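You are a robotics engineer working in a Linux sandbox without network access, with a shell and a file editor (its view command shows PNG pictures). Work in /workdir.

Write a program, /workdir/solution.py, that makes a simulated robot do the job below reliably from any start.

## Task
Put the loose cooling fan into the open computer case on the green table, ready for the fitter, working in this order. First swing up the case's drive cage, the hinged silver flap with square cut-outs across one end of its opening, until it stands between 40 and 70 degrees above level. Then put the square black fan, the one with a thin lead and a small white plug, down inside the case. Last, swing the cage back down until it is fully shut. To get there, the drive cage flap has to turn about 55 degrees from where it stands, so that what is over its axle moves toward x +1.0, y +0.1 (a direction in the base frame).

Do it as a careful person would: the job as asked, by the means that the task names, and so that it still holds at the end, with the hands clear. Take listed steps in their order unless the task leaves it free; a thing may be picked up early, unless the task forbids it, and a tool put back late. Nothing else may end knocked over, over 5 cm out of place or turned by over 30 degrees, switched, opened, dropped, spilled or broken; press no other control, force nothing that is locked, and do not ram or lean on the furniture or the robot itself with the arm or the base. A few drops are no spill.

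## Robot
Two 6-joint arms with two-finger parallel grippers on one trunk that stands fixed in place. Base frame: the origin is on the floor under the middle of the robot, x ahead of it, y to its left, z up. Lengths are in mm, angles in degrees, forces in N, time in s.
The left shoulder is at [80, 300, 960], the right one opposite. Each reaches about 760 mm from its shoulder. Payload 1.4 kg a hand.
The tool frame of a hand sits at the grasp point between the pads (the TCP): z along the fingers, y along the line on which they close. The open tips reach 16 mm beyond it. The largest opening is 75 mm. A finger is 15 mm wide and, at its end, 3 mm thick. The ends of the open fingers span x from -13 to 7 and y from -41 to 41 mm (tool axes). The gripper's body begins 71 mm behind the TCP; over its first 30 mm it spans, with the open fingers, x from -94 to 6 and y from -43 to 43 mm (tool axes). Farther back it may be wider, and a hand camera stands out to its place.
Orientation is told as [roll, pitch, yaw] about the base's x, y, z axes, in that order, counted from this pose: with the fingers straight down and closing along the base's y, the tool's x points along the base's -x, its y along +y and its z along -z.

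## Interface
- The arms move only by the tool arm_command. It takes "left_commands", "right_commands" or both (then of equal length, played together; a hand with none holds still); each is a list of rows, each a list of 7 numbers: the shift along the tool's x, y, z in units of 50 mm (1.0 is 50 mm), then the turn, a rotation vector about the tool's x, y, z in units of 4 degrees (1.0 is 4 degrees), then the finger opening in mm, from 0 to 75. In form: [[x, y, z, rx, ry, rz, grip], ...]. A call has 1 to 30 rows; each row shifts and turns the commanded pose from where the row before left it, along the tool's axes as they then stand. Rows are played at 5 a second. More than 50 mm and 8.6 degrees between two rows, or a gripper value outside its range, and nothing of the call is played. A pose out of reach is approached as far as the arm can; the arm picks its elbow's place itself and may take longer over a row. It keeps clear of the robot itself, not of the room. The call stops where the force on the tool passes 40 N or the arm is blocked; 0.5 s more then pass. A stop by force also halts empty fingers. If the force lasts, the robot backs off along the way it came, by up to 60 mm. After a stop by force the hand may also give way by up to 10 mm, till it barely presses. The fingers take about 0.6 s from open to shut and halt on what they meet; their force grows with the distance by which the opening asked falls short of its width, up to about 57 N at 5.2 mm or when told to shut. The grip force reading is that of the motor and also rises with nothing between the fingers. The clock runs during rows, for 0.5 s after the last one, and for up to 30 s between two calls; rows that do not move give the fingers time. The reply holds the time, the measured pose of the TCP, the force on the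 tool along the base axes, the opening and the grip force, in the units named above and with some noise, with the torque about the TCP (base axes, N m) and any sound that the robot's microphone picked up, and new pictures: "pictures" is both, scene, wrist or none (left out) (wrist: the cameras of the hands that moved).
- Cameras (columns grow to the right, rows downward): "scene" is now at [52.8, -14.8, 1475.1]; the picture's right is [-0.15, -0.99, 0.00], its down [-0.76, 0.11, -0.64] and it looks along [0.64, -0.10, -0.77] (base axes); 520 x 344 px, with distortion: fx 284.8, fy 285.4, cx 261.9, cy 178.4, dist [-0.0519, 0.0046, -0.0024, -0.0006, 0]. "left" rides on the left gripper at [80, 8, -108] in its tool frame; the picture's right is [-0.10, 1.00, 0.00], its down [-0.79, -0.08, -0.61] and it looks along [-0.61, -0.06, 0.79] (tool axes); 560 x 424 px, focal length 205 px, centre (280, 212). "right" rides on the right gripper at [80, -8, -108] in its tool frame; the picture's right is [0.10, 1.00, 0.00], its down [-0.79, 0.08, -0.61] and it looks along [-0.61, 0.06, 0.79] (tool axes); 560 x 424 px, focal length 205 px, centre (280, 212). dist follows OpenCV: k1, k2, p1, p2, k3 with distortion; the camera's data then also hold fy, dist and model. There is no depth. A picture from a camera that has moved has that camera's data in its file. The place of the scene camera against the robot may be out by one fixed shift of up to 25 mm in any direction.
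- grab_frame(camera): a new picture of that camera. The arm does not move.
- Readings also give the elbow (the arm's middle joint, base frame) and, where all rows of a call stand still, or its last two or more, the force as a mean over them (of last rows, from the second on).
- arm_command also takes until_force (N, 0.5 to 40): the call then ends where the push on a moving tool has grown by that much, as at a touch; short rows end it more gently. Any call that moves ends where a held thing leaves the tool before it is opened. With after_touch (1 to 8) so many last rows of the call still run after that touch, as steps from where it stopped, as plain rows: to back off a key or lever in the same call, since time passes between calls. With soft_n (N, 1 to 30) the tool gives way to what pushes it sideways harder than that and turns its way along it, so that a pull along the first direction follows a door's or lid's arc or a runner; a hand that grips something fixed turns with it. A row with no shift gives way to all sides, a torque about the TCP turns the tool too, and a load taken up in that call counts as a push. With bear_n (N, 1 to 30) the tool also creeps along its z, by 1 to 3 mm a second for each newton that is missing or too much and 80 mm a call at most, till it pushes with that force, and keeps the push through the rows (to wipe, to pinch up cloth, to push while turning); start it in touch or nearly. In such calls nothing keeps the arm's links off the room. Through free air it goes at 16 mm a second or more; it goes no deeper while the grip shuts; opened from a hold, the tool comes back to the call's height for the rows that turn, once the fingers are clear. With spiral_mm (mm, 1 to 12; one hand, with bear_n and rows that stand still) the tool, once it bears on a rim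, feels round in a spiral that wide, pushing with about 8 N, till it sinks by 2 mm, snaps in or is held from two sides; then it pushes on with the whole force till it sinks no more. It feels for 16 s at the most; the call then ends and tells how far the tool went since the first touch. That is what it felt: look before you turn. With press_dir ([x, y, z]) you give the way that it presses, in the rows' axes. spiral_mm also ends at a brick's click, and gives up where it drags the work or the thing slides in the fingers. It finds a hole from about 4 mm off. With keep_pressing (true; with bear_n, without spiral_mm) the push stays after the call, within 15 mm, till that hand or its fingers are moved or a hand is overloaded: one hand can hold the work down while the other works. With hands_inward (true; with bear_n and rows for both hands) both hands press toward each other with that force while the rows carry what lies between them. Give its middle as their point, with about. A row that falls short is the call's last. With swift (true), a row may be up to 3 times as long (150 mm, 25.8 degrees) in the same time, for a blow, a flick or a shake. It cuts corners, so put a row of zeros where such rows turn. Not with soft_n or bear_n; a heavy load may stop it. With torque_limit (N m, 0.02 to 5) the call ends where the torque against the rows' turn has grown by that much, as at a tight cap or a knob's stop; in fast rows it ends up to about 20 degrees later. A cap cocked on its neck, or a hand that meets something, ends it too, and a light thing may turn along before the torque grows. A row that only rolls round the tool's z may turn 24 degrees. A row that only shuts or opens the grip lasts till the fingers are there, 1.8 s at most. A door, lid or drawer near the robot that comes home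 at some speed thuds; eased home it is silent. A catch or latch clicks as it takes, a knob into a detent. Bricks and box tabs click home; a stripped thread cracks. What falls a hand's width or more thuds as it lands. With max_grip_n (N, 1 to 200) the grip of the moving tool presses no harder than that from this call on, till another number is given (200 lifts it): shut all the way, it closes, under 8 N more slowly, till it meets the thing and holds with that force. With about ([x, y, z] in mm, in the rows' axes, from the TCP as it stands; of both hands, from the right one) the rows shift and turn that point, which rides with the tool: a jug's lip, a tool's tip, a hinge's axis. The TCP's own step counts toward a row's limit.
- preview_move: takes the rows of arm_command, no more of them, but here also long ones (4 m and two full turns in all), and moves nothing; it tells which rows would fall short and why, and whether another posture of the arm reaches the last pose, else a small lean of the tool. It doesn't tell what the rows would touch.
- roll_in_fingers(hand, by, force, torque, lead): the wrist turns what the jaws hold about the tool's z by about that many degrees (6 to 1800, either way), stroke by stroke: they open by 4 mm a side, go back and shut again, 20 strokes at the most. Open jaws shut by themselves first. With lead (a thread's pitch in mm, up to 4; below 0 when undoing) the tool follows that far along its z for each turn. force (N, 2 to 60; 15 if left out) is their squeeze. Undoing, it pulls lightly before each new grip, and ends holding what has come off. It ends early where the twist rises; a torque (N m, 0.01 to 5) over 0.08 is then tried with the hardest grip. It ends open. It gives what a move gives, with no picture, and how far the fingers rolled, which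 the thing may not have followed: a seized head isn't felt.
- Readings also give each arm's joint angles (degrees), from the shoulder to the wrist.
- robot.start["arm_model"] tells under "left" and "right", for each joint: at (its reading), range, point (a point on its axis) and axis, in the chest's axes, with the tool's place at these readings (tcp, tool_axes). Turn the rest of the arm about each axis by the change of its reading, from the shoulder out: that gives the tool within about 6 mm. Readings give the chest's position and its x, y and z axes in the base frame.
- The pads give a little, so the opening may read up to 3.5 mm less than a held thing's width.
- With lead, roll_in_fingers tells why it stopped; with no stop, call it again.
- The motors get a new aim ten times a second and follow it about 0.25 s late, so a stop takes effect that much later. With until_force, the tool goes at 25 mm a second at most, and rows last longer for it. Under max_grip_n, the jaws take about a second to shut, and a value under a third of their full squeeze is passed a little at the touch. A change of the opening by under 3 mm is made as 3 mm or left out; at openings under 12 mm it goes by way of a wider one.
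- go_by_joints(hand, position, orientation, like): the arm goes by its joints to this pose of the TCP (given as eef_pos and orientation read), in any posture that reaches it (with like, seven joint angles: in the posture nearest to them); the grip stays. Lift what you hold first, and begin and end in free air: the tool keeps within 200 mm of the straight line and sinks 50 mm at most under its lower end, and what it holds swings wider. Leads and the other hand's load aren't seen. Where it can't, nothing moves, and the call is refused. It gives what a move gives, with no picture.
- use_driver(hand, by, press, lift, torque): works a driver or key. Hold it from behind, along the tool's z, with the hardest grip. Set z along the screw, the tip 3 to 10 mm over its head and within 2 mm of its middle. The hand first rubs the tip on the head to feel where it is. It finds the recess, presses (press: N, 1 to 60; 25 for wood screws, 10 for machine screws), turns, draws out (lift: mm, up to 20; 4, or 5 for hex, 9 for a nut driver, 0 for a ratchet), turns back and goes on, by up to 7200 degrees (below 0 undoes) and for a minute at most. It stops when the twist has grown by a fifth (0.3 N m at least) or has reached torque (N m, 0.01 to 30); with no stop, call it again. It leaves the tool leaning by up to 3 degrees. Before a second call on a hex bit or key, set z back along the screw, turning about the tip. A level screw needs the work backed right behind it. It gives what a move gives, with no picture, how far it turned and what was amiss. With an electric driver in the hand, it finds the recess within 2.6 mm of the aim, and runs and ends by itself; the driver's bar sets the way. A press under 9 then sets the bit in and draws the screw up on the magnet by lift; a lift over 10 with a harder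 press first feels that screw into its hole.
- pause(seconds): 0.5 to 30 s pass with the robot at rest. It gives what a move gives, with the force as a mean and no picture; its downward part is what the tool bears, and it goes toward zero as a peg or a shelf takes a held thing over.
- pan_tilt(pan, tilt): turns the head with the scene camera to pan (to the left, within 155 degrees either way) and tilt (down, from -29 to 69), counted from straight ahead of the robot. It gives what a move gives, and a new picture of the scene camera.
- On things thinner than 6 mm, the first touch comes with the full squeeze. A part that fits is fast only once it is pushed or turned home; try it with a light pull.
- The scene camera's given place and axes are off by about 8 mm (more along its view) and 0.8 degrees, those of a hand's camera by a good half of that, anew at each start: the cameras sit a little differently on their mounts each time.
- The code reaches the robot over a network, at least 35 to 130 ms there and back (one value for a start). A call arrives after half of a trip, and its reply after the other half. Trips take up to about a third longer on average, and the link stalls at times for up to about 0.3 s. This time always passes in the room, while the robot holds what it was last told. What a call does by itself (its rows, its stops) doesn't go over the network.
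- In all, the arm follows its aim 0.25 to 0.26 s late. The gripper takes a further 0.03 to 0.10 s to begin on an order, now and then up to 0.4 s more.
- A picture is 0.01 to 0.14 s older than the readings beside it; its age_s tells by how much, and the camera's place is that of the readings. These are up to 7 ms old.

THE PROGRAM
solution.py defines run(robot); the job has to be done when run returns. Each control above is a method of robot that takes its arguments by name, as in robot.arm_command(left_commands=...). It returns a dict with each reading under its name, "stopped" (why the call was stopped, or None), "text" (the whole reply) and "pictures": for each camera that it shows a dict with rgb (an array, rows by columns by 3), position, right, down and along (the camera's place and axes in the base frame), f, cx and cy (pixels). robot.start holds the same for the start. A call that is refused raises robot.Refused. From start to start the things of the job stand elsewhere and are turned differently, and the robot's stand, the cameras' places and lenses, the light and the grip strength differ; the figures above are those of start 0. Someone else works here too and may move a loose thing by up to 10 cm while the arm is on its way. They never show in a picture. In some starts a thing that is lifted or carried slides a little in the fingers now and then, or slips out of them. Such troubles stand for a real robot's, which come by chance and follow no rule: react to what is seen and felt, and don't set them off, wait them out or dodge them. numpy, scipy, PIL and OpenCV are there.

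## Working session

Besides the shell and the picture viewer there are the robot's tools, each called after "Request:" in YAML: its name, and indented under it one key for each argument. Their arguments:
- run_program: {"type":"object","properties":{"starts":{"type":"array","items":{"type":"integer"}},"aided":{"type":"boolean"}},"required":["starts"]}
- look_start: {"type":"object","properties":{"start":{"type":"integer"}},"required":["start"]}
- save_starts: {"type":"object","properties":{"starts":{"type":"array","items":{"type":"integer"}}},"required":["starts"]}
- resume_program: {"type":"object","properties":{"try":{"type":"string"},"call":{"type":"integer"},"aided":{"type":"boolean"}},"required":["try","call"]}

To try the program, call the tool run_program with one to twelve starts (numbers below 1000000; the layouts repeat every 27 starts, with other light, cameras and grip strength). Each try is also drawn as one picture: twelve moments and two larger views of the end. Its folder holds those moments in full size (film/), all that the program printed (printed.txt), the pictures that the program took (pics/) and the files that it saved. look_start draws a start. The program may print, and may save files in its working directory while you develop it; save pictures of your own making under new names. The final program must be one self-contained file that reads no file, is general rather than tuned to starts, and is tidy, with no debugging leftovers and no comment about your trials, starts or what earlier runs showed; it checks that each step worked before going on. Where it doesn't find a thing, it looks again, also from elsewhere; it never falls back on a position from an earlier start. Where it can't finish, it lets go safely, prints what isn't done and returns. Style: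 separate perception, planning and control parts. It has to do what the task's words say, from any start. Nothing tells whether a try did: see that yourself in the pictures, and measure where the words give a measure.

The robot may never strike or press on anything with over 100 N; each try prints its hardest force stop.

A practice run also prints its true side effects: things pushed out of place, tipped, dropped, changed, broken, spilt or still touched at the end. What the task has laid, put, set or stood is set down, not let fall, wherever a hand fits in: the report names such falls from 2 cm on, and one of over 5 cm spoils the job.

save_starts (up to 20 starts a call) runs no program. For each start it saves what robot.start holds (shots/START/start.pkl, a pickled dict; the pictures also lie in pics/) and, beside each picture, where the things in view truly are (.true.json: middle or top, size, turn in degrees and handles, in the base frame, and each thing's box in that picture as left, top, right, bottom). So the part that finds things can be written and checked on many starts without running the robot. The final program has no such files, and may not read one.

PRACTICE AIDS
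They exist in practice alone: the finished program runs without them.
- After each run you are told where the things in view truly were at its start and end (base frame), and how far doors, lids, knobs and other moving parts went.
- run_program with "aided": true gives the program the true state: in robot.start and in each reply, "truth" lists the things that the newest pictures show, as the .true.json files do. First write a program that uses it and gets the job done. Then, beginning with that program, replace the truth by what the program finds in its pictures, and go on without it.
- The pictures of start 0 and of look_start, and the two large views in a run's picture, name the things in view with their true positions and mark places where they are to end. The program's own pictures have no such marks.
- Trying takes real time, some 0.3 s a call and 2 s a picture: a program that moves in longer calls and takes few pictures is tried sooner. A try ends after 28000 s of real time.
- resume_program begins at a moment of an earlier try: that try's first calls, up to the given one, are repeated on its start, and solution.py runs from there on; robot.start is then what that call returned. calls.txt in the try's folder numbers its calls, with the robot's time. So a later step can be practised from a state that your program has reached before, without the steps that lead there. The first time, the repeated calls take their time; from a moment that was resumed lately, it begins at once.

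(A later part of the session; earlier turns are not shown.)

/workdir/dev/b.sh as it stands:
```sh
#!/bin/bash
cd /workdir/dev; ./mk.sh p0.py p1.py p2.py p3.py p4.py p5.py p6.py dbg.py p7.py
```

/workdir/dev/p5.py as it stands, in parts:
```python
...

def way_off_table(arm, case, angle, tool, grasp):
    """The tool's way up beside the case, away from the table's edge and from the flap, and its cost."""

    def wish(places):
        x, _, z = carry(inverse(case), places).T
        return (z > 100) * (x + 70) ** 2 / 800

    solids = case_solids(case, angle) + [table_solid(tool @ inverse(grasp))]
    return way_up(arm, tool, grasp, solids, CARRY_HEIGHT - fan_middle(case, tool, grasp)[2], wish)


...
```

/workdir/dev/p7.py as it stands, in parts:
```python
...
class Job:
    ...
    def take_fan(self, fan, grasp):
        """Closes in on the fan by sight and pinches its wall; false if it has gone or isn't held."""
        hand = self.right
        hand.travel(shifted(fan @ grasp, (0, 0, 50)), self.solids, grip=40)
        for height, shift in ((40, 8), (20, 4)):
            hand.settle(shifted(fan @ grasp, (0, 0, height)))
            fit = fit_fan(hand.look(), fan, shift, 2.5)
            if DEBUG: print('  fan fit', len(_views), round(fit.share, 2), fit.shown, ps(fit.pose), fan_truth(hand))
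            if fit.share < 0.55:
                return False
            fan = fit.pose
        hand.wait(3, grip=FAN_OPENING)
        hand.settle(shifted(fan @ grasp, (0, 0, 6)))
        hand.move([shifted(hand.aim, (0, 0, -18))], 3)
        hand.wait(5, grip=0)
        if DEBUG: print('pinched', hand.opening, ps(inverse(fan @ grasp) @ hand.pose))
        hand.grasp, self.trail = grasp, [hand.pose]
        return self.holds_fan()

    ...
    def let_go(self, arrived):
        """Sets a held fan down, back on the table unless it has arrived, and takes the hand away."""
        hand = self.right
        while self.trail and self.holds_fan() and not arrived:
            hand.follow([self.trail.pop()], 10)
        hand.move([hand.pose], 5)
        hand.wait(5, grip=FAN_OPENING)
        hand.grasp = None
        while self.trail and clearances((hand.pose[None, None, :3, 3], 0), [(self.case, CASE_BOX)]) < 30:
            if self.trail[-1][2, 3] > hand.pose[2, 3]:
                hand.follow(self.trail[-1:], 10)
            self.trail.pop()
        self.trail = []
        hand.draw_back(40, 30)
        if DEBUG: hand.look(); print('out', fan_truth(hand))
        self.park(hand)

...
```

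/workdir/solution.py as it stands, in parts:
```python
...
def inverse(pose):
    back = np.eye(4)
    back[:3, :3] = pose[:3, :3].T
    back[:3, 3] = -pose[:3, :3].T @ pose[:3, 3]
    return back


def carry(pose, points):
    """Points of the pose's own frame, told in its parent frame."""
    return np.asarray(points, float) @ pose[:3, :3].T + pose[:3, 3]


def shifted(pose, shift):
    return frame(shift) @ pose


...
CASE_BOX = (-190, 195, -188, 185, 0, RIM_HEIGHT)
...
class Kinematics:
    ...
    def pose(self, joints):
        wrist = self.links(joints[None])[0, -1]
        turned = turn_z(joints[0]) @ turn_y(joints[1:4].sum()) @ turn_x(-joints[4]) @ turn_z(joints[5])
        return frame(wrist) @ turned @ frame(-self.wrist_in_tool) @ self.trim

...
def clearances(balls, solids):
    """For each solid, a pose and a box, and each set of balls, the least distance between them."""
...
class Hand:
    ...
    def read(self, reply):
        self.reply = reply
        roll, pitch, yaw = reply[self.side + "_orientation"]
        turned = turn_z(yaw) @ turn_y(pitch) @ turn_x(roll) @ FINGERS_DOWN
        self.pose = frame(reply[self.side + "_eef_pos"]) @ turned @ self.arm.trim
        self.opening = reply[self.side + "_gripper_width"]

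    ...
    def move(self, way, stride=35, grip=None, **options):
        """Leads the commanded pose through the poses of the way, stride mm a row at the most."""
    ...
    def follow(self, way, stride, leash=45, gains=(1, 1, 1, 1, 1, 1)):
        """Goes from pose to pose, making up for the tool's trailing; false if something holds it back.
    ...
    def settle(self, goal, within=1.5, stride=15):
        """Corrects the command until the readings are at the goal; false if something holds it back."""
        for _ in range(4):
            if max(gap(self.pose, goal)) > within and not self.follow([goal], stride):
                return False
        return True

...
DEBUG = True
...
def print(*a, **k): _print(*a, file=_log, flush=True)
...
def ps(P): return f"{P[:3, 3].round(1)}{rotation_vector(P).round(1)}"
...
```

```bash
cd /workdir/dev; cat p1.py p2.py p3.py
```

```text
# ----------------------------------------------------------------------------------------------
# Shapes of the things and of the hand
# ----------------------------------------------------------------------------------------------

def circle(x, y, z, radius, sides):
    angles = np.linspace(0, 2 * np.pi, sides + 1)
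    return [(x + radius * np.cos(a), y + radius * np.sin(a), z) for a in angles]


def rectangle(x0, x1, y0, y1, z):
    return [(x0, y0, z), (x1, y0, z), (x1, y1, z), (x0, y1, z), (x0, y0, z)]


TABLE_HEIGHT = 780

# The case's frame lies on the table under its middle, with x toward the flap's hinge.
RIM_HEIGHT = 160
CASE_BOX = (-190, 195, -188, 185, 0, RIM_HEIGHT)
HINGE = frame((151, 0, 157))
CASE_LINES = [
    ([(-172, -163, 158), (-172, 77, 158)], 1),
    ([(-185.8, 170, 158), (-185.8, -178, 158)], 1),
    ([(20, -166.5, 158), (-166, -166.5, 158)], 1),
    ([(-180, -188, 158.6), (180, -188, 158.6)], 0),
    ([(-180, 185, 158.6), (180, 185, 158.6)], 0),
    ([(-38, 150.3, 157.3), (40, 150.3, 157.3)], 1),
    ([(-160, 78.5, 149.2), (-39.3, 78.5, 149.2), (-39.3, 148, 149.2)], 1),
    ([(41.4, 148, 154.7), (41.4, 108, 154.7)], 1),
    (circle(-71, -20.7, 71, 16.6, 24), 1),
    (circle(-71, -20.7, 71, 8.4, 12), 1),
    (circle(-71, -20.7, 72, 38.4, 32), -1),
]
FLAP_LINES = [
    ([(24.3, 90, 153.4), (24.3, -160, 153.4)], 1),
    (rectangle(110.1, 145.5, 33.5, 69, 154.8), -1),
    (rectangle(106.8, 145.5, -33.9, 4, 154.8), -1),
    (rectangle(67.7, 145.5, -101.3, -65.1, 154.8), -1),
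    (rectangle(67.7, 145.5, -160.9, -131, 154.8), -1),
]
RAISED_FLAP_LINES = [
    ([(22.6, 90, 158.7), (22.6, -160, 158.7)], -1),
    ([(22, -35, 147.7), (22, -160, 147.7)], 1),
    ([(26, -21, 128), (120, -21, 128)], 0),
]
CASE_WALLS = [
    (-192, -176, -188, 185, 0, RIM_HEIGHT), (151, 195, -188, 185, 0, RIM_HEIGHT),
    (-186, 195, -188, -180, 0, RIM_HEIGHT), (-186, 195, 150, 185, 0, RIM_HEIGHT),
    (-186, 195, -188, -166, 150, RIM_HEIGHT), (-192, -171, -188, 185, 150, RIM_HEIGHT),
]
CASE_PARTS = [
    (-176, -39, 78, 150, 0, 150),  # power supply
    (41, 151, 103, 150, 0, 156),  # optical drive bay
    (-113, -29, -62, 21, 0, 75),  # processor cooler
    (-176, -135, -70, 78, 0, 50),  # sockets
    (-3, 22, -90, 48, 0, 35),  # memory
]
BOARD_HEIGHT = 22
FLAP_BOXES = [(22, 151, -163, 95, 147, 158), (22, 151, -32, 90, 124, 158)]

# The fan's frame lies under the middle of its lower face.
FAN_BOX = (-40, 40, -40, 40, 0, 25)
FAN_MIDDLE = np.array([0, 0, 12.5])
FAN_LINES = [(carry(turn_z(angle), [(40, -36, 25), (40, 36, 25)]), 0) for angle in range(0, 360, 90)] + [
    (circle(0, 0, 25, 38, 32), -1),
    (circle(0, 0, 22, 15.3, 16), 0),
]
FAN_BALLS = np.array([(x, y, z, 6) for x in (-35, 0, 35) for y in (-35, 0, 35) for z in (6, 19)], float)
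FAN_WALL, ROTOR_TOP = 39, 23
FAN_OPENING = 20
LEAD_HANG = 260  # from the fan's middle to its hanging plug

FINGERTIP = np.array([(6, 0, 16), (-7, 0, 16)], float)


def flap_pose(angle):
    """Where the flap's shape lies in the case's frame when it is lifted by the angle."""
    return HINGE @ turn_y(angle) @ inverse(HINGE)


def finger_lines(opening):
    """The fingers' outline as a hand's camera sees it, in the tool frame."""
    edges = [[(6, 3, 13), (6, 6.7, -9)], [(6, 7.9, -14), (6, 21.3, -46)],
             [(-8, -0.3, 12), (-42, 1.7, -25)], [(5, 0.8, 15.8), (5, 2.4, 15.8)]]
    return [([(x, side * (opening / 2 + y), z) for x, y, z in edge], 0) for side in (1, -1) for edge in edges]


def hand_hulls(opening):
    """Convex parts of the hand that cover its camera's picture, in the tool frame."""
    finger = [(6, 0, 16), (6, 3, 16), (-8, 0, 16), (6, 25, -60), (6, 0, -60), (-70, 0, -60), (-70, 25, -60)]
    fingers = [[(x, side * (opening / 2 + y), z) for x, y, z in finger] for side in (1, -1)]
    return fingers + [box_corners((-90, 7, -45 - opening / 4, 45 + opening / 4, -140, -56))]


def hand_balls(opening):
    """Balls (x, y, z, radius) that fill the hand with its camera, in the tool frame."""
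    finger = [(3, 1.5, 13, 3), (-4, 1.5, 13, 3), (1, 3, 0, 5), (-13, 3, -2, 5), (-1, 5, -18, 7), (-28, 5, -20, 7),
              (-4, 10, -40, 11), (-30, 10, -42, 11), (-56, 10, -43, 11),
              (-6, 12, -60, 13), (-42, 12, -60, 13), (-84, 12, -59, 14)]
    fingers = [(x, side * (opening / 2 + y), z, radius) for side in (1, -1) for x, y, z, radius in finger]
    rails = [(x, y, -76, 14) for x in (-7, -46, -85) for y in (-34, 0, 34)]
    body = [(-44, 0, z, 34) for z in (-105, -135, -166)]
    camera = [(15, 0, -122, 14), (45, 0, -122, 14), (84, 0, -120, 25)]
    return np.array(fingers + rails + body + camera)


# ----------------------------------------------------------------------------------------------
# Perception
# ----------------------------------------------------------------------------------------------

class Wire:
    """Points on a thing's edges, each with the edge's direction and the side that is brighter."""

    def __init__(self, points, tangents, signs):
        self.points, self.tangents, self.signs = points, tangents, signs

    @classmethod
    def from_lines(cls, lines, spacing):
        """Each line is (corners, sign); sign 1: brighter to the left of its run, -1: right, 0: either."""
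        points, tangents, signs = [], [], []
        for corners, sign in lines:
            corners = np.array(corners, float)
            for start, end in zip(corners, corners[1:]):
                count = max(1, round(np.linalg.norm(end - start) / spacing))
                points += [start + (end - start) * (i + 0.5) / count for i in range(count)]
                tangents += [unit(end - start)] * count
                signs += [sign] * count
        return cls(np.array(points), np.array(tangents), np.array(signs, float))

    def moved(self, pose):
        return Wire(carry(pose, self.points), self.tangents @ pose[:3, :3].T, self.signs)

    def part(self, chosen):
        return Wire(self.points[chosen], self.tangents[chosen], self.signs[chosen])

    def __add__(self, other):
        return Wire(np.vstack([self.points, other.points]), np.vstack([self.tangents, other.tangents]),
                    np.concatenate([self.signs, other.signs]))


class View:
    """One picture with its camera and the pixels that nothing known covers."""

    def __init__(self, picture, pose=None):
        self.rgb = np.ascontiguousarray(picture["rgb"])
        self.pose = self.stated_pose(picture) if pose is None else pose
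        self.focal = np.array([picture["f"], picture.get("fy", picture["f"])])
        self.centre = np.array([picture["cx"], picture["cy"]]) - 0.5
        self.lens = np.array(picture.get("dist", np.zeros(5)), float)
        grey = self.rgb.astype(np.float32).mean(axis=2)
        self.tone = cv2.GaussianBlur(np.log(grey + 0.25 * grey.mean()), (0, 0), 0.7)
        self.free = np.zeros(grey.shape, np.uint8)
        self.free[3:-3, 3:-3] = 1

    @staticmethod
    def stated_pose(picture):
        pose = frame(picture["position"])
        axes = np.array([picture["right"], picture["down"], picture["along"]]).T
        pose[:3, :3] = Rotation.from_matrix(axes).as_matrix()
        return pose

    def pixels(self, local):
        """Where points given in the camera's frame show."""
        depth = np.maximum(local[..., 2], 1.0)
        a, b = local[..., 0] / depth, local[..., 1] / depth
        k1, k2, p1, p2, k3 = self.lens
        r2 = np.minimum(a * a + b * b, 2.5)
        radial = 1 + r2 * (k1 + r2 * (k2 + r2 * k3))
        column = a * radial + 2 * p1 * a * b + p2 * (r2 + 2 * a * a)
        row = b * radial + 2 * p2 * a * b + p1 * (r2 + 2 * b * b)
        return np.clip(np.stack([column, row], -1) * self.focal + self.centre, -9000, 9000)

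    def project(self, points):
        return self.pixels(carry(inverse(self.pose), points))

    def cover(self, points, margin=3):
        """Marks the convex outline of these points as covered."""
        hull = cv2.convexHull(np.round(self.project(points)).astype(np.int32))
        cv2.fillConvexPoly(self.free, hull, 0)
        cv2.polylines(self.free, [hull], True, 0, 2 * margin + 1)

    @staticmethod
    def sample(image, pixels, method=cv2.INTER_LINEAR):
        grid = pixels.reshape(len(pixels), -1, 2).astype(np.float32)
        return cv2.remap(image, grid, None, method).reshape(pixels.shape[:-1] + image.shape[2:])

    def shows(self, pixels):
        return self.sample(self.free, pixels, cv2.INTER_NEAREST) > 0

    def outline(self, wire, poses):
        """Pixels of the wire's points at one or many poses, and normals toward the left of each run."""
        local = inverse(self.pose) @ poses
        axes = np.swapaxes(local[..., :3, :3], -1, -2)
        points = wire.points @ axes + local[..., None, :3, 3]
        pixels = self.pixels(points)
        along = unit(self.pixels(points + wire.tangents @ axes) - pixels)
        return pixels, np.stack([along[..., 1], -along[..., 0]], -1)


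@dataclass
class Fit:
    pose: np.ndarray
    hits: float
    shown: int

    @property
    def share(self):
        return self.hits / max(self.shown, 1)

    @property
    def merit(self):
        return self.hits - 0.4 * self.shown


def contrast_scores(view, wire, poses, blur):
    """For each pose, how well the picture steps in brightness across the wire's edges."""
    tone = cv2.GaussianBlur(view.tone, (0, 0), blur)
    scores = []
    for batch in np.array_split(poses, len(poses) // 1000 + 1):
        pixels, normals = view.outline(wire, batch)
        left, right = pixels + 1.2 * blur * normals, pixels - 1.2 * blur * normals
        step = np.tanh((view.sample(tone, left) - view.sample(tone, right)) / 0.4)
        step = np.where(wire.signs == 0, 0.5 * np.abs(step), wire.signs * step)
        scores.append((step * (view.shows(left) & view.shows(right))).sum(axis=1))
    return np.concatenate(scores)


def find_edges(view, wire, pose, reach):
    """Seeks the picture's edge across each wire point: normals, offsets, strengths and what shows."""
    pixels, normals = view.outline(wire, pose)
    offsets = np.arange(-reach - 1, reach + 1.1, 0.5)
    line = pixels[:, None] + offsets[:, None] * normals[:, None]
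    along = normals[:, None, ::-1] * (1, -1)
    profile = sum(view.sample(view.tone, line + side * along) for side in (-1, 0, 1)) / 3
    slope = profile[:, 2:] - profile[:, :-2]
    slope = np.where(wire.signs[:, None] == 0, np.abs(slope), wire.signs[:, None] * slope)
    before, middle, after = slope[:, :-2], slope[:, 1:-1], slope[:, 2:]
    offsets = offsets[2:-2]
    peak = (middle >= before) & (middle > after) & (middle > 0.02) & view.shows(line[:, 2:-2])
    merit = peak * np.tanh(middle / 0.2) * np.exp(-(offsets / reach) ** 2)
    best = np.arange(len(pixels)), merit.argmax(axis=1)
    bend = np.minimum(before[best] - 2 * middle[best] + after[best], -1e-6)
    found = offsets[best[1]] + np.clip(0.25 * (before[best] - after[best]) / bend, -0.25, 0.25)
    shown = view.shows(pixels)
    return normals, found, shown * peak[best] * np.tanh(middle[best] / 0.08), shown


def refine(view, wire, pose, prior, reaches=(8, 6, 4, 3, 2, 2)):
    """Draws the wire onto the picture's edges, held loosely to the prior."""
    for reach in reaches:
        normals, found, strength, _ = find_edges(view, wire, pose, reach)
        state = prior.state_of(pose)
        pixels = view.project(carry(pose, wire.points))
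        nudged = [view.project(carry(prior.pose_at(state + step), wire.points)) for step in np.eye(6) * 0.01]
        rates = np.stack([((moved - pixels) * normals).sum(axis=1) for moved in nudged], axis=1) / 0.01
        change = np.zeros(6)
        for _ in range(4):
            weight = 0.5 * strength / (1 + ((found - rates @ change) / (0.4 * reach)) ** 2) ** 2
            weighted = rates.T * weight / (0.4 * reach) ** 2
            change = np.linalg.solve(weighted @ rates + np.eye(6), weighted @ found - state)
        pose = prior.pose_at(state + change)
    return judge(view, wire, pose)


def judge(view, wire, pose):
    _, found, strength, shown = find_edges(view, wire, pose, 2)
    return Fit(pose, float((strength * np.exp(-(found / 1.2) ** 2)).sum()), int(shown.sum()))


class Prior:
    """Where a thing is expected, and by how much it may be shifted and turned about a pivot frame."""

    def __init__(self, pose, pivot, shift, turn):
        self.pivot, self.rest = pivot, inverse(pivot) @ pose
        self.spread = np.concatenate([np.broadcast_to(shift, 3), np.broadcast_to(turn, 3)]).astype(float)

    def pose_at(self, state):
        step = state * self.spread
        return self.pivot @ frame(step[:3], step[3:]) @ self.rest

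    def poses_at(self, states):
        steps = states * self.spread
        return self.pivot @ frames(steps[:, :3], steps[:, 3:]) @ self.rest

    def state_of(self, pose):
        step = inverse(self.pivot) @ pose @ inverse(self.rest)
        return np.concatenate([step[:3, 3], rotation_vector(step)]) / self.spread


def distinct(outlines, scores, apart, count):
    """The best-scoring outlines that lie at least so many pixels from each better one."""
    left, chosen = np.argsort(-scores), []
    while len(left) and len(chosen) < count:
        chosen.append(left[0])
        left = left[np.abs(outlines[left] - outlines[left[0]]).mean(axis=1) > apart]
    return chosen


def search(view, wire, prior, blurs=(6, 4, 2.5), count=4000, kept=16):
    """The best fit within the prior: many poses are scored, the good ones varied, the best refined."""
    chance = np.random.default_rng(0)
    sparse = wire.part(slice(None, None, max(1, len(wire.points) // 150)))
    pixels, normals = view.outline(sparse, prior.pose_at(np.zeros(6)))
    marks = view.shows(pixels)
    if marks.sum() < 10:
        return Fit(prior.pose_at(np.zeros(6)), 0, 0)
    states, spread = np.zeros((1, 6)), 1.0
    for blur in blurs:
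        varied = np.repeat(states, count // len(states), axis=0)
        states = np.vstack([states, varied + spread * chance.normal(size=varied.shape)])
        poses = prior.poses_at(states)
        scores = contrast_scores(view, sparse, poses, blur) - 0.15 * (states ** 2).sum(axis=1)
        offsets = (view.outline(sparse.part(marks), poses)[0] * normals[marks]).sum(axis=2)
        states = states[distinct(offsets, scores, 0.5 * blur, 3 * kept)]
        spread *= 0.4
    fits = [refine(view, wire, prior.pose_at(state), prior) for state in states[:kept]]
    best = max(fits, key=lambda fit: fit.merit)
    return refine(view, wire, best.pose, prior, (3, 2, 2))


GOOD_FIT = 0.6


def flap_wire(angle, spacing):
    """The edges that show of the flap when it is lifted by the angle, in the case's frame."""
    return Wire.from_lines(FLAP_LINES if angle < 20 else RAISED_FLAP_LINES, spacing).moved(flap_pose(angle))


def case_wire(angle, spacing):
    """The case's edges, and the flap's if its angle is known."""
    wire = Wire.from_lines(CASE_LINES, spacing)
    return wire if angle is None else wire + flap_wire(angle, spacing)


def spot_case(view, angle):
    """Seeks the case all over the table."""
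    grid = lattice(range(330, 950, 14), range(-600, 601, 14), [TABLE_HEIGHT], [0], [0], range(-36, 37, 6))
    poses = frames(grid[:, :3], grid[:, 3:])
    scores = contrast_scores(view, case_wire(angle, 30), poses, 2.5)
    fits = []
    for _ in range(3):
        pose = poses[scores.argmax()]
        prior = Prior(pose, pose @ frame((0, 0, RIM_HEIGHT)), (12, 12, 15), (1, 1, 3))
        fits.append(search(view, case_wire(angle, 8), prior, blurs=(2.5, 1.5), count=2000, kept=6))
        scores[np.linalg.norm(poses[:, :3, 3] - pose[:3, 3], axis=1) < 30] = -np.inf
    return max(fits, key=lambda fit: fit.merit)


def fit_case(view, case, angle, shift):
    """Fits the case in a hand camera's view; the camera may be off by about this shift and a few degrees."""
    return search(view, case_wire(angle, 6), Prior(case, frame(view.pose[:3, 3]), shift, 3), count=6000, kept=20)


def measure_flap(view, case):
    """The flap's angle and the share of its edges that the view bears out."""
    fits = {angle: judge(view, flap_wire(angle, 5), case) for angle in np.arange(-1, 96, 0.5)}
    angle = max(fits, key=lambda angle: fits[angle].merit)
    return max(angle, 0), fits[angle].share


def spot_fans(view, height):
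    """Places on the green table where something dark of the fan's size lies, the likeliest first."""
    cell = 4
    grid = np.stack(np.meshgrid(np.arange(200, 950, cell), np.arange(-750, 750, cell), indexing="ij"), -1)
    points = np.dstack([grid, np.full(grid.shape[:2], height + 18)])
    pixels = view.project(points)
    shown = view.shows(pixels) & (carry(inverse(view.pose), points)[..., 2] > 20)
    red, green, blue = np.moveaxis(view.sample(cv2.blur(view.rgb, (3, 3)).astype(np.float32), pixels), -1, 0)
    table = shown & (green > 1.15 * red + 3) & (np.abs(blue - green) < 0.25 * green)
    if table.sum() < 200:
        return []
    light = np.percentile(green[table], 70)
    table &= green > 0.5 * light
    dark = shown & ~table & (np.maximum(red, blue) < 0.65 * light)
    radius = cell * np.hypot(*np.mgrid[-20:21, -20:21])
    disc, ring = radius < 38, (radius > 62) & (radius < 80)

    def share(mask, area):
        return cv2.filter2D(mask.astype(np.float32), -1, (area / area.sum()).astype(np.float32))

    scores = share(dark, disc) / np.maximum(share(shown, disc), 0.75)
    scores *= share(table, ring) / np.maximum(share(shown, ring), 0.5)
    spots = []
    while len(spots) < 3 and scores.max() > 0.35:
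        best = grid[np.unravel_index(scores.argmax(), scores.shape)]
        if DEBUG: print('   spot', best, scores.max().round(2))
        spots.append(frame((*best, TABLE_HEIGHT)))
        scores[np.linalg.norm(grid - best, axis=-1) < 70] = 0
    return spots


def fit_fan(view, near, shift, turn):
    """Fits the fan's edges near a pose, which may be off by about this shift and these turns."""
    return search(view, Wire.from_lines(FAN_LINES, 3), Prior(near, near, shift, turn))


def confirm_fan(view, spot):
    """The fan's pose on the table if the close view shows it, at the spot or elsewhere; else None."""
    for near in spot_fans(view, TABLE_HEIGHT) + [spot]:
        fits = [fit_fan(view, near @ turn_z(yaw), 12, (2.5, 2.5, 15)) for yaw in (-30, 0, 30)]
        fit = max(fits, key=lambda fit: fit.merit)
        if DEBUG: print('  fan fit', len(_views), round(fit.share, 2), fit.shown, ps(fit.pose))
        if fit.share > GOOD_FIT and fit.shown > 100:
            return fit.pose
    return None


def floor_picture(view, case):
    """The log colours of the case's floor, 2 mm to a cell as if seen from above; NaN where it doesn't show."""
    points = lattice(range(-160, 140, 2), range(-170, 70, 2), [35]).reshape(150, 120, 3)
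    pixels = view.project(carry(case, points))
    colours = cv2.GaussianBlur(view.sample(view.rgb.astype(np.float32), pixels), (0, 0), 1.2)
    return np.where(view.shows(pixels)[..., None], np.log(colours + 0.25 * colours.mean()), np.nan)


def fan_has_come(before, after):
    """Whether a solid patch of nearly the fan's size differs between two pictures of the case's floor."""
    change = after - before
    changed = np.linalg.norm(change - np.nanmedian(change, axis=(0, 1)), axis=2) > 0.3
    if DEBUG: print('change', ndimage.uniform_filter(changed.astype(float), 30, mode="constant").max().round(2))
    return ndimage.uniform_filter(changed.astype(float), 30, mode="constant").max() > 0.6


def fit_fingers(view, opening):
    """Fits the fingers' outline in a view whose pose is given in the tool frame."""
    wire = Wire.from_lines(finger_lines(opening), 2)
    return search(view, wire, Prior(np.eye(4), view.pose, (4, 4, 6), 0.4), blurs=(4, 2.5, 1.5), kept=8)
```

```bash
cd /workdir/dev; cat p4.py dbg.py mk.sh mock.py mockpatch.py e17.py e14.py
```

```text
# ----------------------------------------------------------------------------------------------
# Planning
# ----------------------------------------------------------------------------------------------

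def tool_poses(positions, headings, tilts, roll):
    """Tool poses whose fingers lean from straight down by the tilt toward the heading."""
    leaning = frames((0, 0, 0), np.outer(tilts, (0, -1, 0))) @ FINGERS_DOWN @ turn_z(roll)
    return frames(positions, np.outer(headings, (0, 0, 1))) @ leaning


def tool_pose(position, heading, tilt, roll):
    return tool_poses(position, [heading], [tilt], roll)[0]


class Kinematics:
    """An arm as heading, three link pitches in its plane, and the tool's side lean and roll.

    The trim is the turn from the tool's pose by the joints' readings to its pose as found by sight.
    """

    def __init__(self, start, side):
        model = start["arm_model"][side]
        chest = frame(start["chest position"])
        chest[:3, :3] = np.array(start["chest axes"]).T
        points, axes = carry(chest, model["point"]), np.array(model["axis"]) @ chest[:3, :3].T
        tool = chest @ frame(model["tcp"])
        tool[:3, :3] = chest[:3, :3] @ np.array(model["tool_axes"]).T
        wrist = points[5] + axes[5] * ((points[6] - points[5]) @ axes[5])
        self.trim = np.eye(4)
        self.wrist_in_tool = carry(inverse(tool), wrist)
        self.root = np.array([*points[0][:2], points[1][2]])
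        self.lengths = np.linalg.norm(np.diff([self.root, *points[[1, 3, 4]], wrist], axis=0), axis=1)
        used = [0, 1, 3, 4, 5, 6]
        limits = np.array(model["range"])[used] - np.array(model["at"])[used, None]
        limits[0] = np.sort(limits[0] * np.sign(axes[0][2]))
        self.limits = limits + self.joints(tool[None])[0][:, None]
        self.limits[2, 0] = 15

    def joints(self, poses):
        """Joint angles for tool poses; a pose beyond the stretched arm gives an elbow angle below zero."""
        poses = poses @ inverse(self.trim)
        wrist = poses[:, :3, :3] @ self.wrist_in_tool + poses[:, :3, 3] - self.root
        heading = np.arctan2(wrist[:, 1], wrist[:, 0])
        ahead = np.stack([np.cos(heading), np.sin(heading), 0 * heading], axis=1)
        left = np.cross((0, 0, 1), ahead)
        fingers = poses[:, :3, 2]
        pitch = np.pi - np.arctan2((fingers * ahead).sum(axis=1), -fingers[:, 2])
        lean = np.arcsin(np.clip((fingers * left).sum(axis=1), -1, 1))
        below = ahead * np.cos(pitch)[:, None] - np.outer(np.sin(pitch), (0, 0, 1))
        roll = np.arctan2(-(below * poses[:, :3, 1]).sum(axis=1), (below * poses[:, :3, 0]).sum(axis=1))
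        offset, upper, fore, hand = self.lengths
        out = np.hypot(wrist[:, 0], wrist[:, 1]) - offset - hand * np.sin(pitch)
        up = wrist[:, 2] - hand * np.cos(pitch)
        cosine = (out ** 2 + up ** 2 - upper ** 2 - fore ** 2) / (2 * upper * fore)
        bend = np.arccos(np.clip(cosine, -1, 1))
        shoulder = np.arctan2(out, up) - np.arctan2(fore * np.sin(bend), upper + fore * np.cos(bend))
        elbow = bend - np.sqrt(2 * np.maximum(cosine - 1, 0))
        return np.degrees(np.stack([heading, shoulder, elbow, pitch - shoulder - bend, lean, roll], axis=1))

    def links(self, joints):
        """Elbow, end of the forearm and wrist for rows of joint angles."""
        angles = np.radians(joints)
        pitches = np.hstack([np.full((len(joints), 1), np.pi / 2), np.cumsum(angles[:, 1:4], axis=1)])
        out = np.cumsum(self.lengths * np.sin(pitches), axis=1)
        up = np.cumsum(self.lengths * np.cos(pitches), axis=1)
        points = np.stack([out * np.cos(angles[:, :1]), out * np.sin(angles[:, :1]), up], axis=-1)
        return self.root + points[:, 1:]

    def pose(self, joints):
        wrist = self.links(joints[None])[0, -1]
        turned = turn_z(joints[0]) @ turn_y(joints[1:4].sum()) @ turn_x(-joints[4]) @ turn_z(joints[5])
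        return frame(wrist) @ turned @ frame(-self.wrist_in_tool) @ self.trim

    def slack(self, joints):
        """Degrees left to the nearest joint limit."""
        return np.minimum(joints - self.limits[:, 0], self.limits[:, 1] - joints).min(axis=1)

    def sweep(self, start, goal, arch=0):
        """Tool poses from one pose to another with the joints moving evenly and the shoulder arching up."""
        first, last = self.joints(np.array([start, goal]))
        shares = np.linspace(0, 1, int((np.abs(last - first).max() + 2 * arch) / 6) + 2)[1:-1]
        lift = np.array([0, arch, 0, 0, 0, 0])
        return [self.pose(first + (last - first) * s - lift * np.sin(np.pi * s)) for s in shares] + [goal]

    def balls(self, poses, held):
        """Balls that fill forearm and wrist, and those given in the tool frame, at each tool pose."""
        elbow, bend, wrist = np.moveaxis(self.links(self.joints(poses)), 1, 0)
        left = unit(np.cross((0, 0, 1), wrist - self.root))
        ahead = np.cross(unit(wrist - bend), left)
        arm = [elbow + share * (bend - elbow) for share in (0.4, 0.6, 0.8, 1)] + [wrist + 70 * ahead]
        hand = held[:, :3] @ np.swapaxes(poses[:, :3, :3], 1, 2) + poses[:, None, :3, 3]
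        return np.concatenate([hand, np.stack(arm, axis=1)], axis=1), np.append(held[:, 3], [42] * len(arm))


def clearances(balls, solids):
    """For each solid, a pose and a box, and each set of balls, the least distance between them."""
    centres, radii = balls
    points = centres.reshape(-1, 3).T.astype(np.float32)
    least = []
    for pose, box in solids:
        low, high = np.array(box[0::2]), np.array(box[1::2])
        back = inverse(pose @ frame((low + high) / 2)).astype(np.float32)
        beyond = np.abs(back[:3, :3] @ points + back[:3, 3:]) - np.float32((high - low) / 2)[:, None]
        distance = np.sqrt((np.maximum(beyond, 0) ** 2).sum(axis=0)) + np.minimum(beyond.max(axis=0), 0)
        least.append((distance.reshape(centres.shape[:2]) - radii).min(axis=1))
    return np.array(least)




import pickle
np.set_printoptions(suppress=True, linewidth=200)
def tr(rep): return {t['name']: t for t in rep.get('truth', [])}
def keep(name, x): pickle.dump(x, open(name + '.pkl', 'wb'))
def st(h, tag='', goal=None):
    T = tr(h.reply); g = h.aim if goal is None else goal
    f = T.get('case fan', {})
    print(tag, h.reply['clock'], 'p', h.pose[:3, 3].round(1), 'err', (h.pose[:3, 3] - g[:3, 3]).round(1), rotation_vector(h.pose @ inverse(g)).round(1), 'F', h.reply[h.side + '_force'], 'w', h.opening, h.reply[h.side + '_grip_force'],
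          '| fan', f.get('centre'), f.get('yaw'), f.get('tilt'), 'rotor', T.get('fan rotor', {}).get('now'), 'flap', T.get('drive cage flap', {}).get('now'), h.reply['stopped'] or '')
def true_fan(T): f = T['case fan']; return frame((*f['centre'][:2], f['foot_top_z'][1] - 25), (0, 0, f['yaw']))
def true_case(T): f = T['computer case']; return frame((*f['centre'][:2], 780), (0, 0, f['yaw'] + 90))
def go(h, goal, **k):
    assert h.arm.slack(h.arm.joints(goal[None]))[0] > 0, h.arm.joints(goal[None])
    return h.move(h.arm.sweep(h.aim, goal), **k)
DEBUG = True
_log = open("log.txt", "w"); _print = print
def print(*a, **k): _print(*a, file=_log, flush=True)
_views = []
def note_view(h, view):
    _views.append(1); keep('v%02d' % len(_views), dict(pictures={h.side: h.reply['pictures'][h.side]}, pose=view.pose, free=view.free, tool=h.pose, truth=tr(h.reply), opening=h.opening))
def note_scene(reply, view):
    _views.append(1); keep('v%02d' % len(_views), dict(pictures={'scene': reply['pictures']['scene']}, pose=view.pose, free=view.free, truth=tr(reply)))
def ps(P): return f"{P[:3, 3].round(1)}{rotation_vector(P).round(1)}"
def flap_now(h): return tr(h.reply).get('drive cage flap', {}).get('now')
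_j = open('joints.txt', 'w')
def note_reply(h):
    a, p = h.arm.joints(np.array([h.aim, h.pose])); _print(int(h.side == 'right'), h.reply['clock'], int(bool(h.reply['stopped'])), h.opening, *a.round(3), *p.round(3), *h.reply[h.side + '_force'], file=_j, flush=True)
    t = h.reply['text']
    for w in ('thud', 'click', 'sound', 'short', 'reach'):
        for line in t.split('\n'):
            if w in line.lower(): print('  TEXT', h.reply['clock'], line[:160])
def fan_truth(h):
    T = tr(h.reply); f = T.get('case fan'); p = T.get('fan plug')
    return (f"true {f['centre']} y{f['yaw']} t{f['tilt']}" if f else '') + (f" plug {p['centre']}" if p else '')
_case = []
def held_truth(job):
    h = job.right; grasp = h.grasp; T = tr(h.reply); f = T.get('case fan'); p = T.get('fan plug'); F = inverse(job.case) @ h.pose @ inverse(grasp)
    if 'computer case' in T: _case[:] = [true_case(T)]
    s = f"fan {carry(F, FAN_MIDDLE).round()} t{np.degrees(np.arccos(F[2, 2])):.0f}"
    if f and _case: s += f" true {carry(inverse(_case[0]), f['centre']).round()} t{f['tilt']}"
    if p and _case: s += f" plug {carry(inverse(_case[0]), p['centre']).round()}"
    return s
def note_carry(job, pose, free):
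    h = job.right; m = fan_middle(job.case, h.pose, h.grasp)
    print('   carry', h.reply['clock'], m.round(), 'err', (h.pose - pose)[:3, 3].round(), 'lag', round(gap(h.pose, h.aim)[0]), 'w', h.opening, '' if free else 'HELD')
#!/bin/bash
cd /workdir/dev; cat "$@" > ../solution.py
# offline smoke test: perfect arm, static pictures
import sys,pickle,json,copy,os,numpy as np,time
from scipy.spatial.transform import Rotation as Ro
def load(s):
    g={}; os.makedirs('/tmp/mock',exist_ok=True); os.chdir('/tmp/mock'); exec(compile(open('/workdir/solution.py').read(),'/workdir/solution.py','exec'),g); return g
class Mock:
    class Refused(Exception): pass
    def __init__(m,s,g):
        m.g=g; m.start=pickle.load(open(f'/workdir/shots/{s}/start.pkl','rb')); T={}
        for c in ['scene','right','left']:
            for t in json.load(open(f'/workdir/shots/{s}/pics/000_{c}.true.json'))['things']: T.setdefault(t['name'],t)
        m.start['truth']=list(T.values()); m.T=T; m.P={}; m.w={'left':75,'right':75}; m.n=0; m.clock=0; m.K={}; m.worst=99; m.pics=0
        for side in m.w:
            r,p,y=m.start[side+'_orientation']; m.P[side]=g['frame'](m.start[side+'_eef_pos'])@g['turn_z'](y)@g['turn_y'](p)@g['turn_x'](r)@g['FINGERS_DOWN']; m.K[side]=g['Kinematics'](m.start,side)
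    def reply(m):
        r=dict(m.start); r['stopped']=None; r['clock']=m.clock; m.n+=1
        for side,P in m.P.items():
            r[side+'_eef_pos']=P[:3,3].tolist(); r[side+'_orientation']=Ro.from_matrix((P@m.g['inverse'](m.g['FINGERS_DOWN']))[:3,:3]).as_euler('xyz',degrees=True).tolist(); r[side+'_gripper_width']=max(m.w[side],1.4 if side=='right' else 0)
        return r
    def arm_command(m,left_commands=None,right_commands=None,**k):
        m.pics+=k.get('pictures','none')!='none'
        for side,rows in (('left',left_commands),('right',right_commands)):
            for row in rows or []:
                row=np.array(row); assert len(rows)<=30 and np.linalg.norm(row[:3])<=1 and np.linalg.norm(row[3:6])*4<=8.6 and 0<=row[6]<=75,row
                m.P[side]=m.P[side]@m.g['frame'](row[:3]*50,row[3:6]*4); m.w[side]=row[6]; m.clock+=0.2
                K=m.K[side]; m.worst=min(m.worst,K.slack(K.joints(m.P[side][None]))[0])
        m.clock+=0.5; return m.reply()
    def grab_frame(m,camera): m.pics+=1; return m.reply()
    def pan_tilt(m,pan,tilt): m.pics+=1; return m.reply()
    def pause(m,seconds): m.clock+=seconds; return m.reply()
if __name__=='__main__':
  for s in sys.argv[1:]:
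    g=load(s); m=Mock(s,g); t=time.time()
    if os.path.exists('/workdir/dev/mockpatch.py'): exec(open('/workdir/dev/mockpatch.py').read(),dict(g=g,m=m,np=np))
    g['run'](m); print(s,'calls',m.n,'pics',m.pics,'clock %.0f'%m.clock,'worst slack %.1f'%m.worst,'cpu %.0f'%(time.time()-t))
g['fit_case']=lambda view,case,angle,shift: g['Fit'](case,100,110)
T=m.T; C=g['frame']((*T['computer case']['centre'][:2],780),(0,0,T['computer case']['yaw']+90)); F=g['frame']((*T['case fan']['centre'][:2],780),(0,0,T['case fan']['yaw']))
g['spot_case']=lambda view,angle: g['Fit'](C,100,110)
g['spot_fans']=lambda view,h: [F]
g['fit_fan']=lambda view,near,s,y: g['Fit'](F if np.ndim(y) else near,140,150)
seq=[0,55,55,55,0,0,0]
g['measure_flap']=lambda view,case: (seq.pop(0),0.9)
_f=g['fan_has_come']; g['fan_has_come']=lambda a,b: (_f(a,b),True)[1]
from e14 import *
for s in (2,6,17,24,13,16,19,18,12,26,4):
    C,F,K,T=layout(s); S=pickle.load(open(f'/workdir/shots/{s}/start.pkl','rb'))
    for side in ('right','left'):
        K=Kinematics(S,side); solids=case_solids(C,55)+[table_solid(F)]; R=[]
        for flip,lean in itertools.product((0,180),range(-55,6,10)):
            P,c=plan_placement(K,C,55,pinch(0,flip,lean))
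            t=min(strain(K,np.array([F@pinch(w,flip,lean),shifted(F@pinch(w,flip,lean),(0,0,40))]),hand_balls(40),solids).sum() for w in range(0,360,90))
            R.append((round(c+t+(lean/12)**2),round(c),round(t),flip,lean,fan_middle(C,P,pinch(0,flip,lean)).round().tolist(),round(np.degrees(np.arccos((P@inverse(pinch(0,flip,lean)))[2,2])))))
        R.sort(); print(s,side,R[0], [r for r in R if r[3]!=R[0][3]][0])
from lib import *
import time,sys
load_parts(['p0.py','p1.py','p2.py','p4.py','p5.py'],globals()); DEBUG=False
def truth(s):
    T={}
    for c in ['scene','right','left']:
        for t in json.load(open(f'/workdir/shots/{s}/pics/000_{c}.true.json'))['things']: T.setdefault(t['name'],t)
    return T
def true_fan(T): f = T['case fan']; return frame((*f['centre'][:2], 780), (0, 0, f['yaw']))
def true_case(T): f = T['computer case']; return frame((*f['centre'][:2], 780), (0, 0, f['yaw'] + 90))
def layout(s):
    T=truth(s); S=pickle.load(open(f'/workdir/shots/{s}/start.pkl','rb')); return true_case(T),true_fan(T) if 'case fan' in T else None,Kinematics(S,'right'),T
if __name__=='__main__':
  for s in range(27):
    C,F,K,T=layout(s)
    if F is None: print(s,'nofan'); continue
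    g=plan_grasp(K,F,C,57)
    if g is None: print(s,'nograsp'); continue
    H=RIM_HEIGHT+LEAD_HANG
    wu,cu=way_up(K,F@g,g,case_solids(C,57)+[table_solid(F)],H-12)
    wi,ci=way_in(K,C,57,g,H)
    f=lambda P:(carry(inverse(C)@P@inverse(g),FAN_MIDDLE).round().astype(int).tolist(),round(np.degrees(np.arccos((P@inverse(g))[2,2]))))
    cl=clearances(K.balls(np.array(wi),loaded_balls(g)),case_solids(C,57)).min(axis=0)
    print(s,C[:2,3].round(),'fan',f(F@g)[0][:2],'up',round(cu),f(wu[-1]),'in',round(ci),f(wi[0]),f(wi[-1]),'slack',K.slack(K.joints(np.array(wi))).min().round(),'clear',cl.min().round())
```

```bash
cd /workdir/dev; time python3 e17.py; cat lib.py | head -30
```

```text
2 right (25, 21, 0, 0, -25, [-55.0, -122.0, 61.0], 41) (71, 62, 0, 180, -35, [0.0, -120.0, 68.0], 42)
2 left (17, 8, 0, 0, -35, [-72.0, -117.0, 45.0], 11) (25, 8, 4, 180, -45, [-67.0, -118.0, 47.0], 17)
6 right (41, 33, 0, 0, -35, [-34.0, -122.0, 68.0], 53) (1053, 1042, 2, 180, -35, [-27.0, -129.0, 63.0], 59)
6 left (22, 8, 0, 180, -45, [-74.0, -119.0, 48.0], 19) (2092, 8, 2075, 0, -35, [-74.0, -118.0, 47.0], 13)
17 right (25, 25, 0, 0, 5, [-11.0, -114.0, 61.0], 50) (1046, 1042, 0, 180, -25, [-48.0, -128.0, 63.0], 61)
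17 left (36, 10, 5, 180, -55, [-76.0, -119.0, 52.0], 20) (38, 9, 8, 0, -55, [-71.0, -118.0, 49.0], 16)
24 right (35, 26, 0, 0, -35, [-49.0, -123.0, 66.0], 46) (78, 69, 0, 180, -35, [-4.0, -120.0, 69.0], 44)
24 left (2185, 10, 2153, 180, -55, [-72.0, -121.0, 54.0], 22) (6609, 18, 6571, 0, -55, [-24.0, -112.0, 53.0], 20)
13 right (34, 20, 0, 0, -45, [-83.0, -118.0, 66.0], 37) (44, 29, 1, 180, -45, [-0.0, -104.0, 57.0], 29)
13 left (2119, 9, 2089, 0, -55, [-73.0, -117.0, 49.0], 16) (2455, 9, 2425, 180, -55, [-74.0, -117.0, 50.0], 16)
16 right (13, 13, 0, 0, -5, [-69.0, -123.0, 57.0], 36) (38, 34, 0, 180, -25, [-1.0, -103.0, 70.0], 44)
16 left (29, 14, 0, 0, -45, [-73.0, -121.0, 45.0], 14) (2305, 8, 2283, 180, -45, [-66.0, -118.0, 46.0], 15)
19 right (23, 19, 0, 0, -25, [-56.0, -122.0, 61.0], 40) (52, 47, 1, 180, -25, [-1.0, -111.0, 72.0], 49)
19 left (3077, 19, 3037, 0, -55, [-15.0, -113.0, 55.0], 22) (6956, 8, 6934, 180, -45, [-59.0, -119.0, 50.0], 23)
18 right (39, 25, 0, 0, -45, [-65.0, -120.0, 68.0], 43) (57, 43, 5, 180, -35, [-0.0, -98.0, 69.0], 44)
18 left (7338, 20, 7297, 0, -55, [-23.0, -113.0, 56.0], 23) (7862, 11, 7830, 180, -55, [-72.0, -120.0, 55.0], 24)
12 right (35, 21, 0, 0, -45, [-80.0, -119.0, 66.0], 38) (43, 34, 0, 180, -35, [0.0, -107.0, 66.0], 39)
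12 left (7358, 15, 7322, 0, -55, [-54.0, -113.0, 47.0], 16) (7789, 10, 7758, 180, -55, [-71.0, -120.0, 52.0], 20)
26 right (18, 13, 0, 0, -25, [-76.0, -121.0, 55.0], 27) (43, 29, 0, 180, -45, [-0.0, -107.0, 56.0], 29)
26 left (2615, 9, 2585, 180, -55, [-71.0, -119.0, 50.0], 17) (3063, 10, 3033, 0, -55, [-68.0, -115.0, 47.0], 14)
4 right (25, 16, 0, 0, -35, [-79.0, -119.0, 60.0], 29) (34, 25, 0, 180, -35, [-0.0, -101.0, 64.0], 36)
4 left (6413, 11, 6381, 0, -55, [-68.0, -115.0, 47.0], 14) (6903, 9, 6872, 180, -55, [-66.0, -120.0, 52.0], 19)
import json,pickle,sys,glob,os,time
D='/workdir/dev/'
def load_parts(names,g):
    for n in names: exec(compile(open(D+n).read(),D+n,'exec'),g)
def pic(path):
    import cv2
    j=json.load(open(path[:-4]+'.json')); j['rgb']=cv2.imread(path)[:,:,::-1].copy(); return j
real	1m25.152s
user	2m45.097s
sys	0m3.721s
```

```bash
cd /workdir/runs; ls -d 018*; for d in 018*start45 018*start27; do echo $d; grep -n "drive\|TEXT\|^flap" $d/log.txt | tail -28; done
```

```text
018_start27
018_start33
018_start35
018_start45
018_start50
018_start51
018_start45
23:   drive 18.1 [ -1.2  50.9 -16.3][-7.6 -0.3 -0. ]
24:   drive 22.0 [ -0.5  53.  -17.1][-7.8 -0.3 -0.3]
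25:   drive 24.6 [ -1.   57.4 -18.6][-8.5 -0.4 -0.4]
26:   drive 29.2 [ -0.   58.1 -17.9][-8.5 -0.  -0.2]
27:   drive 34.3 [ -0.3  57.3 -16.2][-8.8 -0.1 -0.2]
28:   drive 40.8 [  0.5  53.  -12. ][-8.3 -0.2 -0.2]
29:   drive 61.4 [1.9 6.  0.3][-1.   0.2  0.3]
32:flap 52.0 0.73 true 51.4
112:flap 51.0 0.76 true 50.6
116:flap 51.0 0.75 true 50.6
117:   drive 58.7 [ 1.4 -8.8  4.7][ 0.5 -0.   0.4]
118:   drive 55.1 [  0.6 -12.5   3.7][0.6 0.2 0.1]
119:   drive 50.8 [  0.3 -12.1   0. ][2.3 0.4 0.1]
120:   drive 45.3 [ 0.7 -9.6 -2.2][ 2.1  0.4 -0.2]
121:   drive 38.9 [ 0.4 -5.5 -3.2][ 1.5  0.5 -0.5]
122:   drive 31.3 [ 0.1  0.8 -4.1][0.4 0.6 0. ]
123:   drive 26.2 [-1.1  0.9 -3.3][ 0.6  0.3 -0. ]
124:   drive 21.3 [-1.5  0.8 -2.4][ 0.3  0.1 -0.2]
125:   drive 20.3 [-1.9 -8.  -0.8][ 1.6  0.2 -0.1]
126:   drive 17.4 [ -2.7 -12.6   1.2][1.9 0.2 0. ]
127:   drive 16.7 [ -2.1 -16.1   3.2][ 2.2  0.1 -0.1]
128:   drive 16.7 [ -2.1 -16.1   3.2][ 2.2  0.1 -0.1]
129:   drive 12.2 [ -3.  -16.7   5.6][ 2.4  0.1 -0.1]
130:   drive 6.1 [ -4.  -13.9   5.5][ 2.  -0.1  0. ]
131:  TEXT 262.5 heard: thud
132:   drive 3.8 [ -4.1 -19.1   8.5][ 2.4 -0.2  0.1]
133:   drive 3.7 [ -5.1 -31.2   9.6][ 4.  -0.3  0.2]
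136:flap 0.0 0.89 true -0.0
018_start27
23:   drive 22.7 [  0.3  42.9 -14.2][-6.4 -0.9 -2.1]
24:   drive 24.4 [  1.2  49.  -15.9][-7.2 -0.9 -2.4]
25:   drive 27.4 [  1.5  52.9 -16.5][-7.5 -1.1 -2.7]
26:   drive 34.7 [  1.6  48.4 -14.3][-7.1 -0.8 -2.5]
27:   drive 41.1 [  1.4  44.7 -10.6][-6.9 -0.5 -2.2]
28:   drive 59.4 [2.3 4.6 1.9][-1.1  0.1 -0.1]
31:flap 53.5 0.84 true 53.6
113:flap 53.5 0.81 true 53.2
117:flap 53.5 0.81 true 53.2
118:   drive 60.6 [ 1.7 -7.8  5.1][ 0.8 -0.   0.3]
119:   drive 56.6 [  2.5 -11.1   4.7][ 0.6 -0.   0.4]
120:   drive 52.3 [  2.  -10.5   0.5][2.  0.1 0.5]
121:   drive 46.1 [ 2.7 -6.5 -1.1][1.7 0.5 0.1]
122:   drive 39.9 [ 1.4 -3.  -2.5][ 1.   0.4 -0. ]
123:   drive 33.8 [ 0.  -0.3 -3. ][0.7 0.1 0. ]
124:   drive 29.2 [-0.3 -1.2 -3.4][ 0.7  0.1 -0. ]
125:   drive 24.8 [-0.2 -2.4 -2.7][ 0.8  0.2 -0.1]
126:   drive 20.3 [-0.3 -3.7 -2. ][0.9 0.2 0.2]
127:   drive 16.6 [-0.3 -6.2  0.2][1.1 0.1 0.3]
128:   drive 16.6 [-0.3 -6.2  0.2][1.1 0.1 0.3]
129:   drive 14.5 [ -0.2 -12.2   3.7][1.6 0.2 0.4]
130:   drive 10.9 [ -0.4 -15.2   5.5][2.1 0.1 0.5]
131:   drive 5.6 [  0.6 -14.6   4.7][1.8 0.3 0.4]
132:  TEXT 268.2 heard: thud
133:   drive 3.0 [  1.  -19.8   6.6][2.6 0.3 0.5]
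134:   drive 2.7 [  2.1 -30.3   9.8][3.7 0.5 0.7]
135:   drive 2.5 [  4.  -42.1  10.6][5.5 0.7 1.1]
138:flap 0.0 0.9 true -0.0
```

```bash
cd /workdir/dev; mkdir -p old2; cp p?.py old2/; python3 - <<'E'
s=open('p7.py').read()
s=s.replace("""        hand.settle(shifted(fan @ grasp, (0, 0, 6)))
        hand.move([shifted(hand.aim, (0, 0, -18))], 3)
""","""        hand.follow([shifted(fan @ grasp, (0, 0, height)) for height in (15, 11, 8, 5)], 10)
        if DEBUG: print('before', ps(inverse(fan @ grasp) @ hand.pose), (hand.aim - hand.pose)[:3, 3].round(1))
        hand.follow([shifted(fan @ grasp, (0, 0, -14))], 3)
""")
s=s.replace("print('pinched', hand.opening, ps(inverse(fan @ grasp) @ hand.pose))","print('pinched', hand.opening, (hand.pose - fan @ grasp)[:3, 3].round(1), (hand.aim - hand.pose)[:3, 3].round(1))")
s=s.replace("print('before', ps(inverse(fan @ grasp) @ hand.pose),","print('before', (hand.pose - fan @ grasp)[:3, 3].round(1),")
s=s.replace("clearances((hand.pose[None, None, :3, 3], 0), [(self.case, CASE_BOX)]) < 30:","in_case(self.case, hand.pose):")
open('p7.py','w').write(s)
s=open('p5.py').read()
s=s.replace('''def way_off_table(''','''def in_case(case, tool, margin=30):
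    """Whether the tool is within the case or close to it."""
    place = carry(inverse(case), tool[:3, 3])
    return np.all(place + margin > CASE_BOX[0::2]) and np.all(place - margin < CASE_BOX[1::2])


def way_off_table(''')
open('p5.py','w').write(s)
E
cat > fin.py <<'E'
import re
parts=[open(f'/workdir/dev/p{i}.py').read() for i in range(8)]
parts=['\n'.join(l for l in p.split('\n') if 'if DEBUG' not in l).strip('\n') for p in parts]
s='\n\n\n'.join(parts)+'\n'
open('/workdir/solution.py','w').write(s)
assert 'DEBUG' not in s
for i,l in enumerate(s.split('\n'),1):
    if len(l)>120: print('long',i,len(l))
names=set(re.findall(r'^\s*(?:def|class) (\w+)',s,re.M))|set(re.findall(r'^([A-Z_]+)\b.*=',s,re.M))
for n in sorted(names):
    if len(re.findall(r'\b'+n+r'\b',s))<2: print('unused',n)
print(len(s.split('\n')),'lines')
E
python3 fin.py; python3 mock.py 2; ./b.sh
```

```text
long 673 121
unused __add__
1243 lines
2 calls 147 pics 18 clock 225 worst slack 2.3 cpu 10
```

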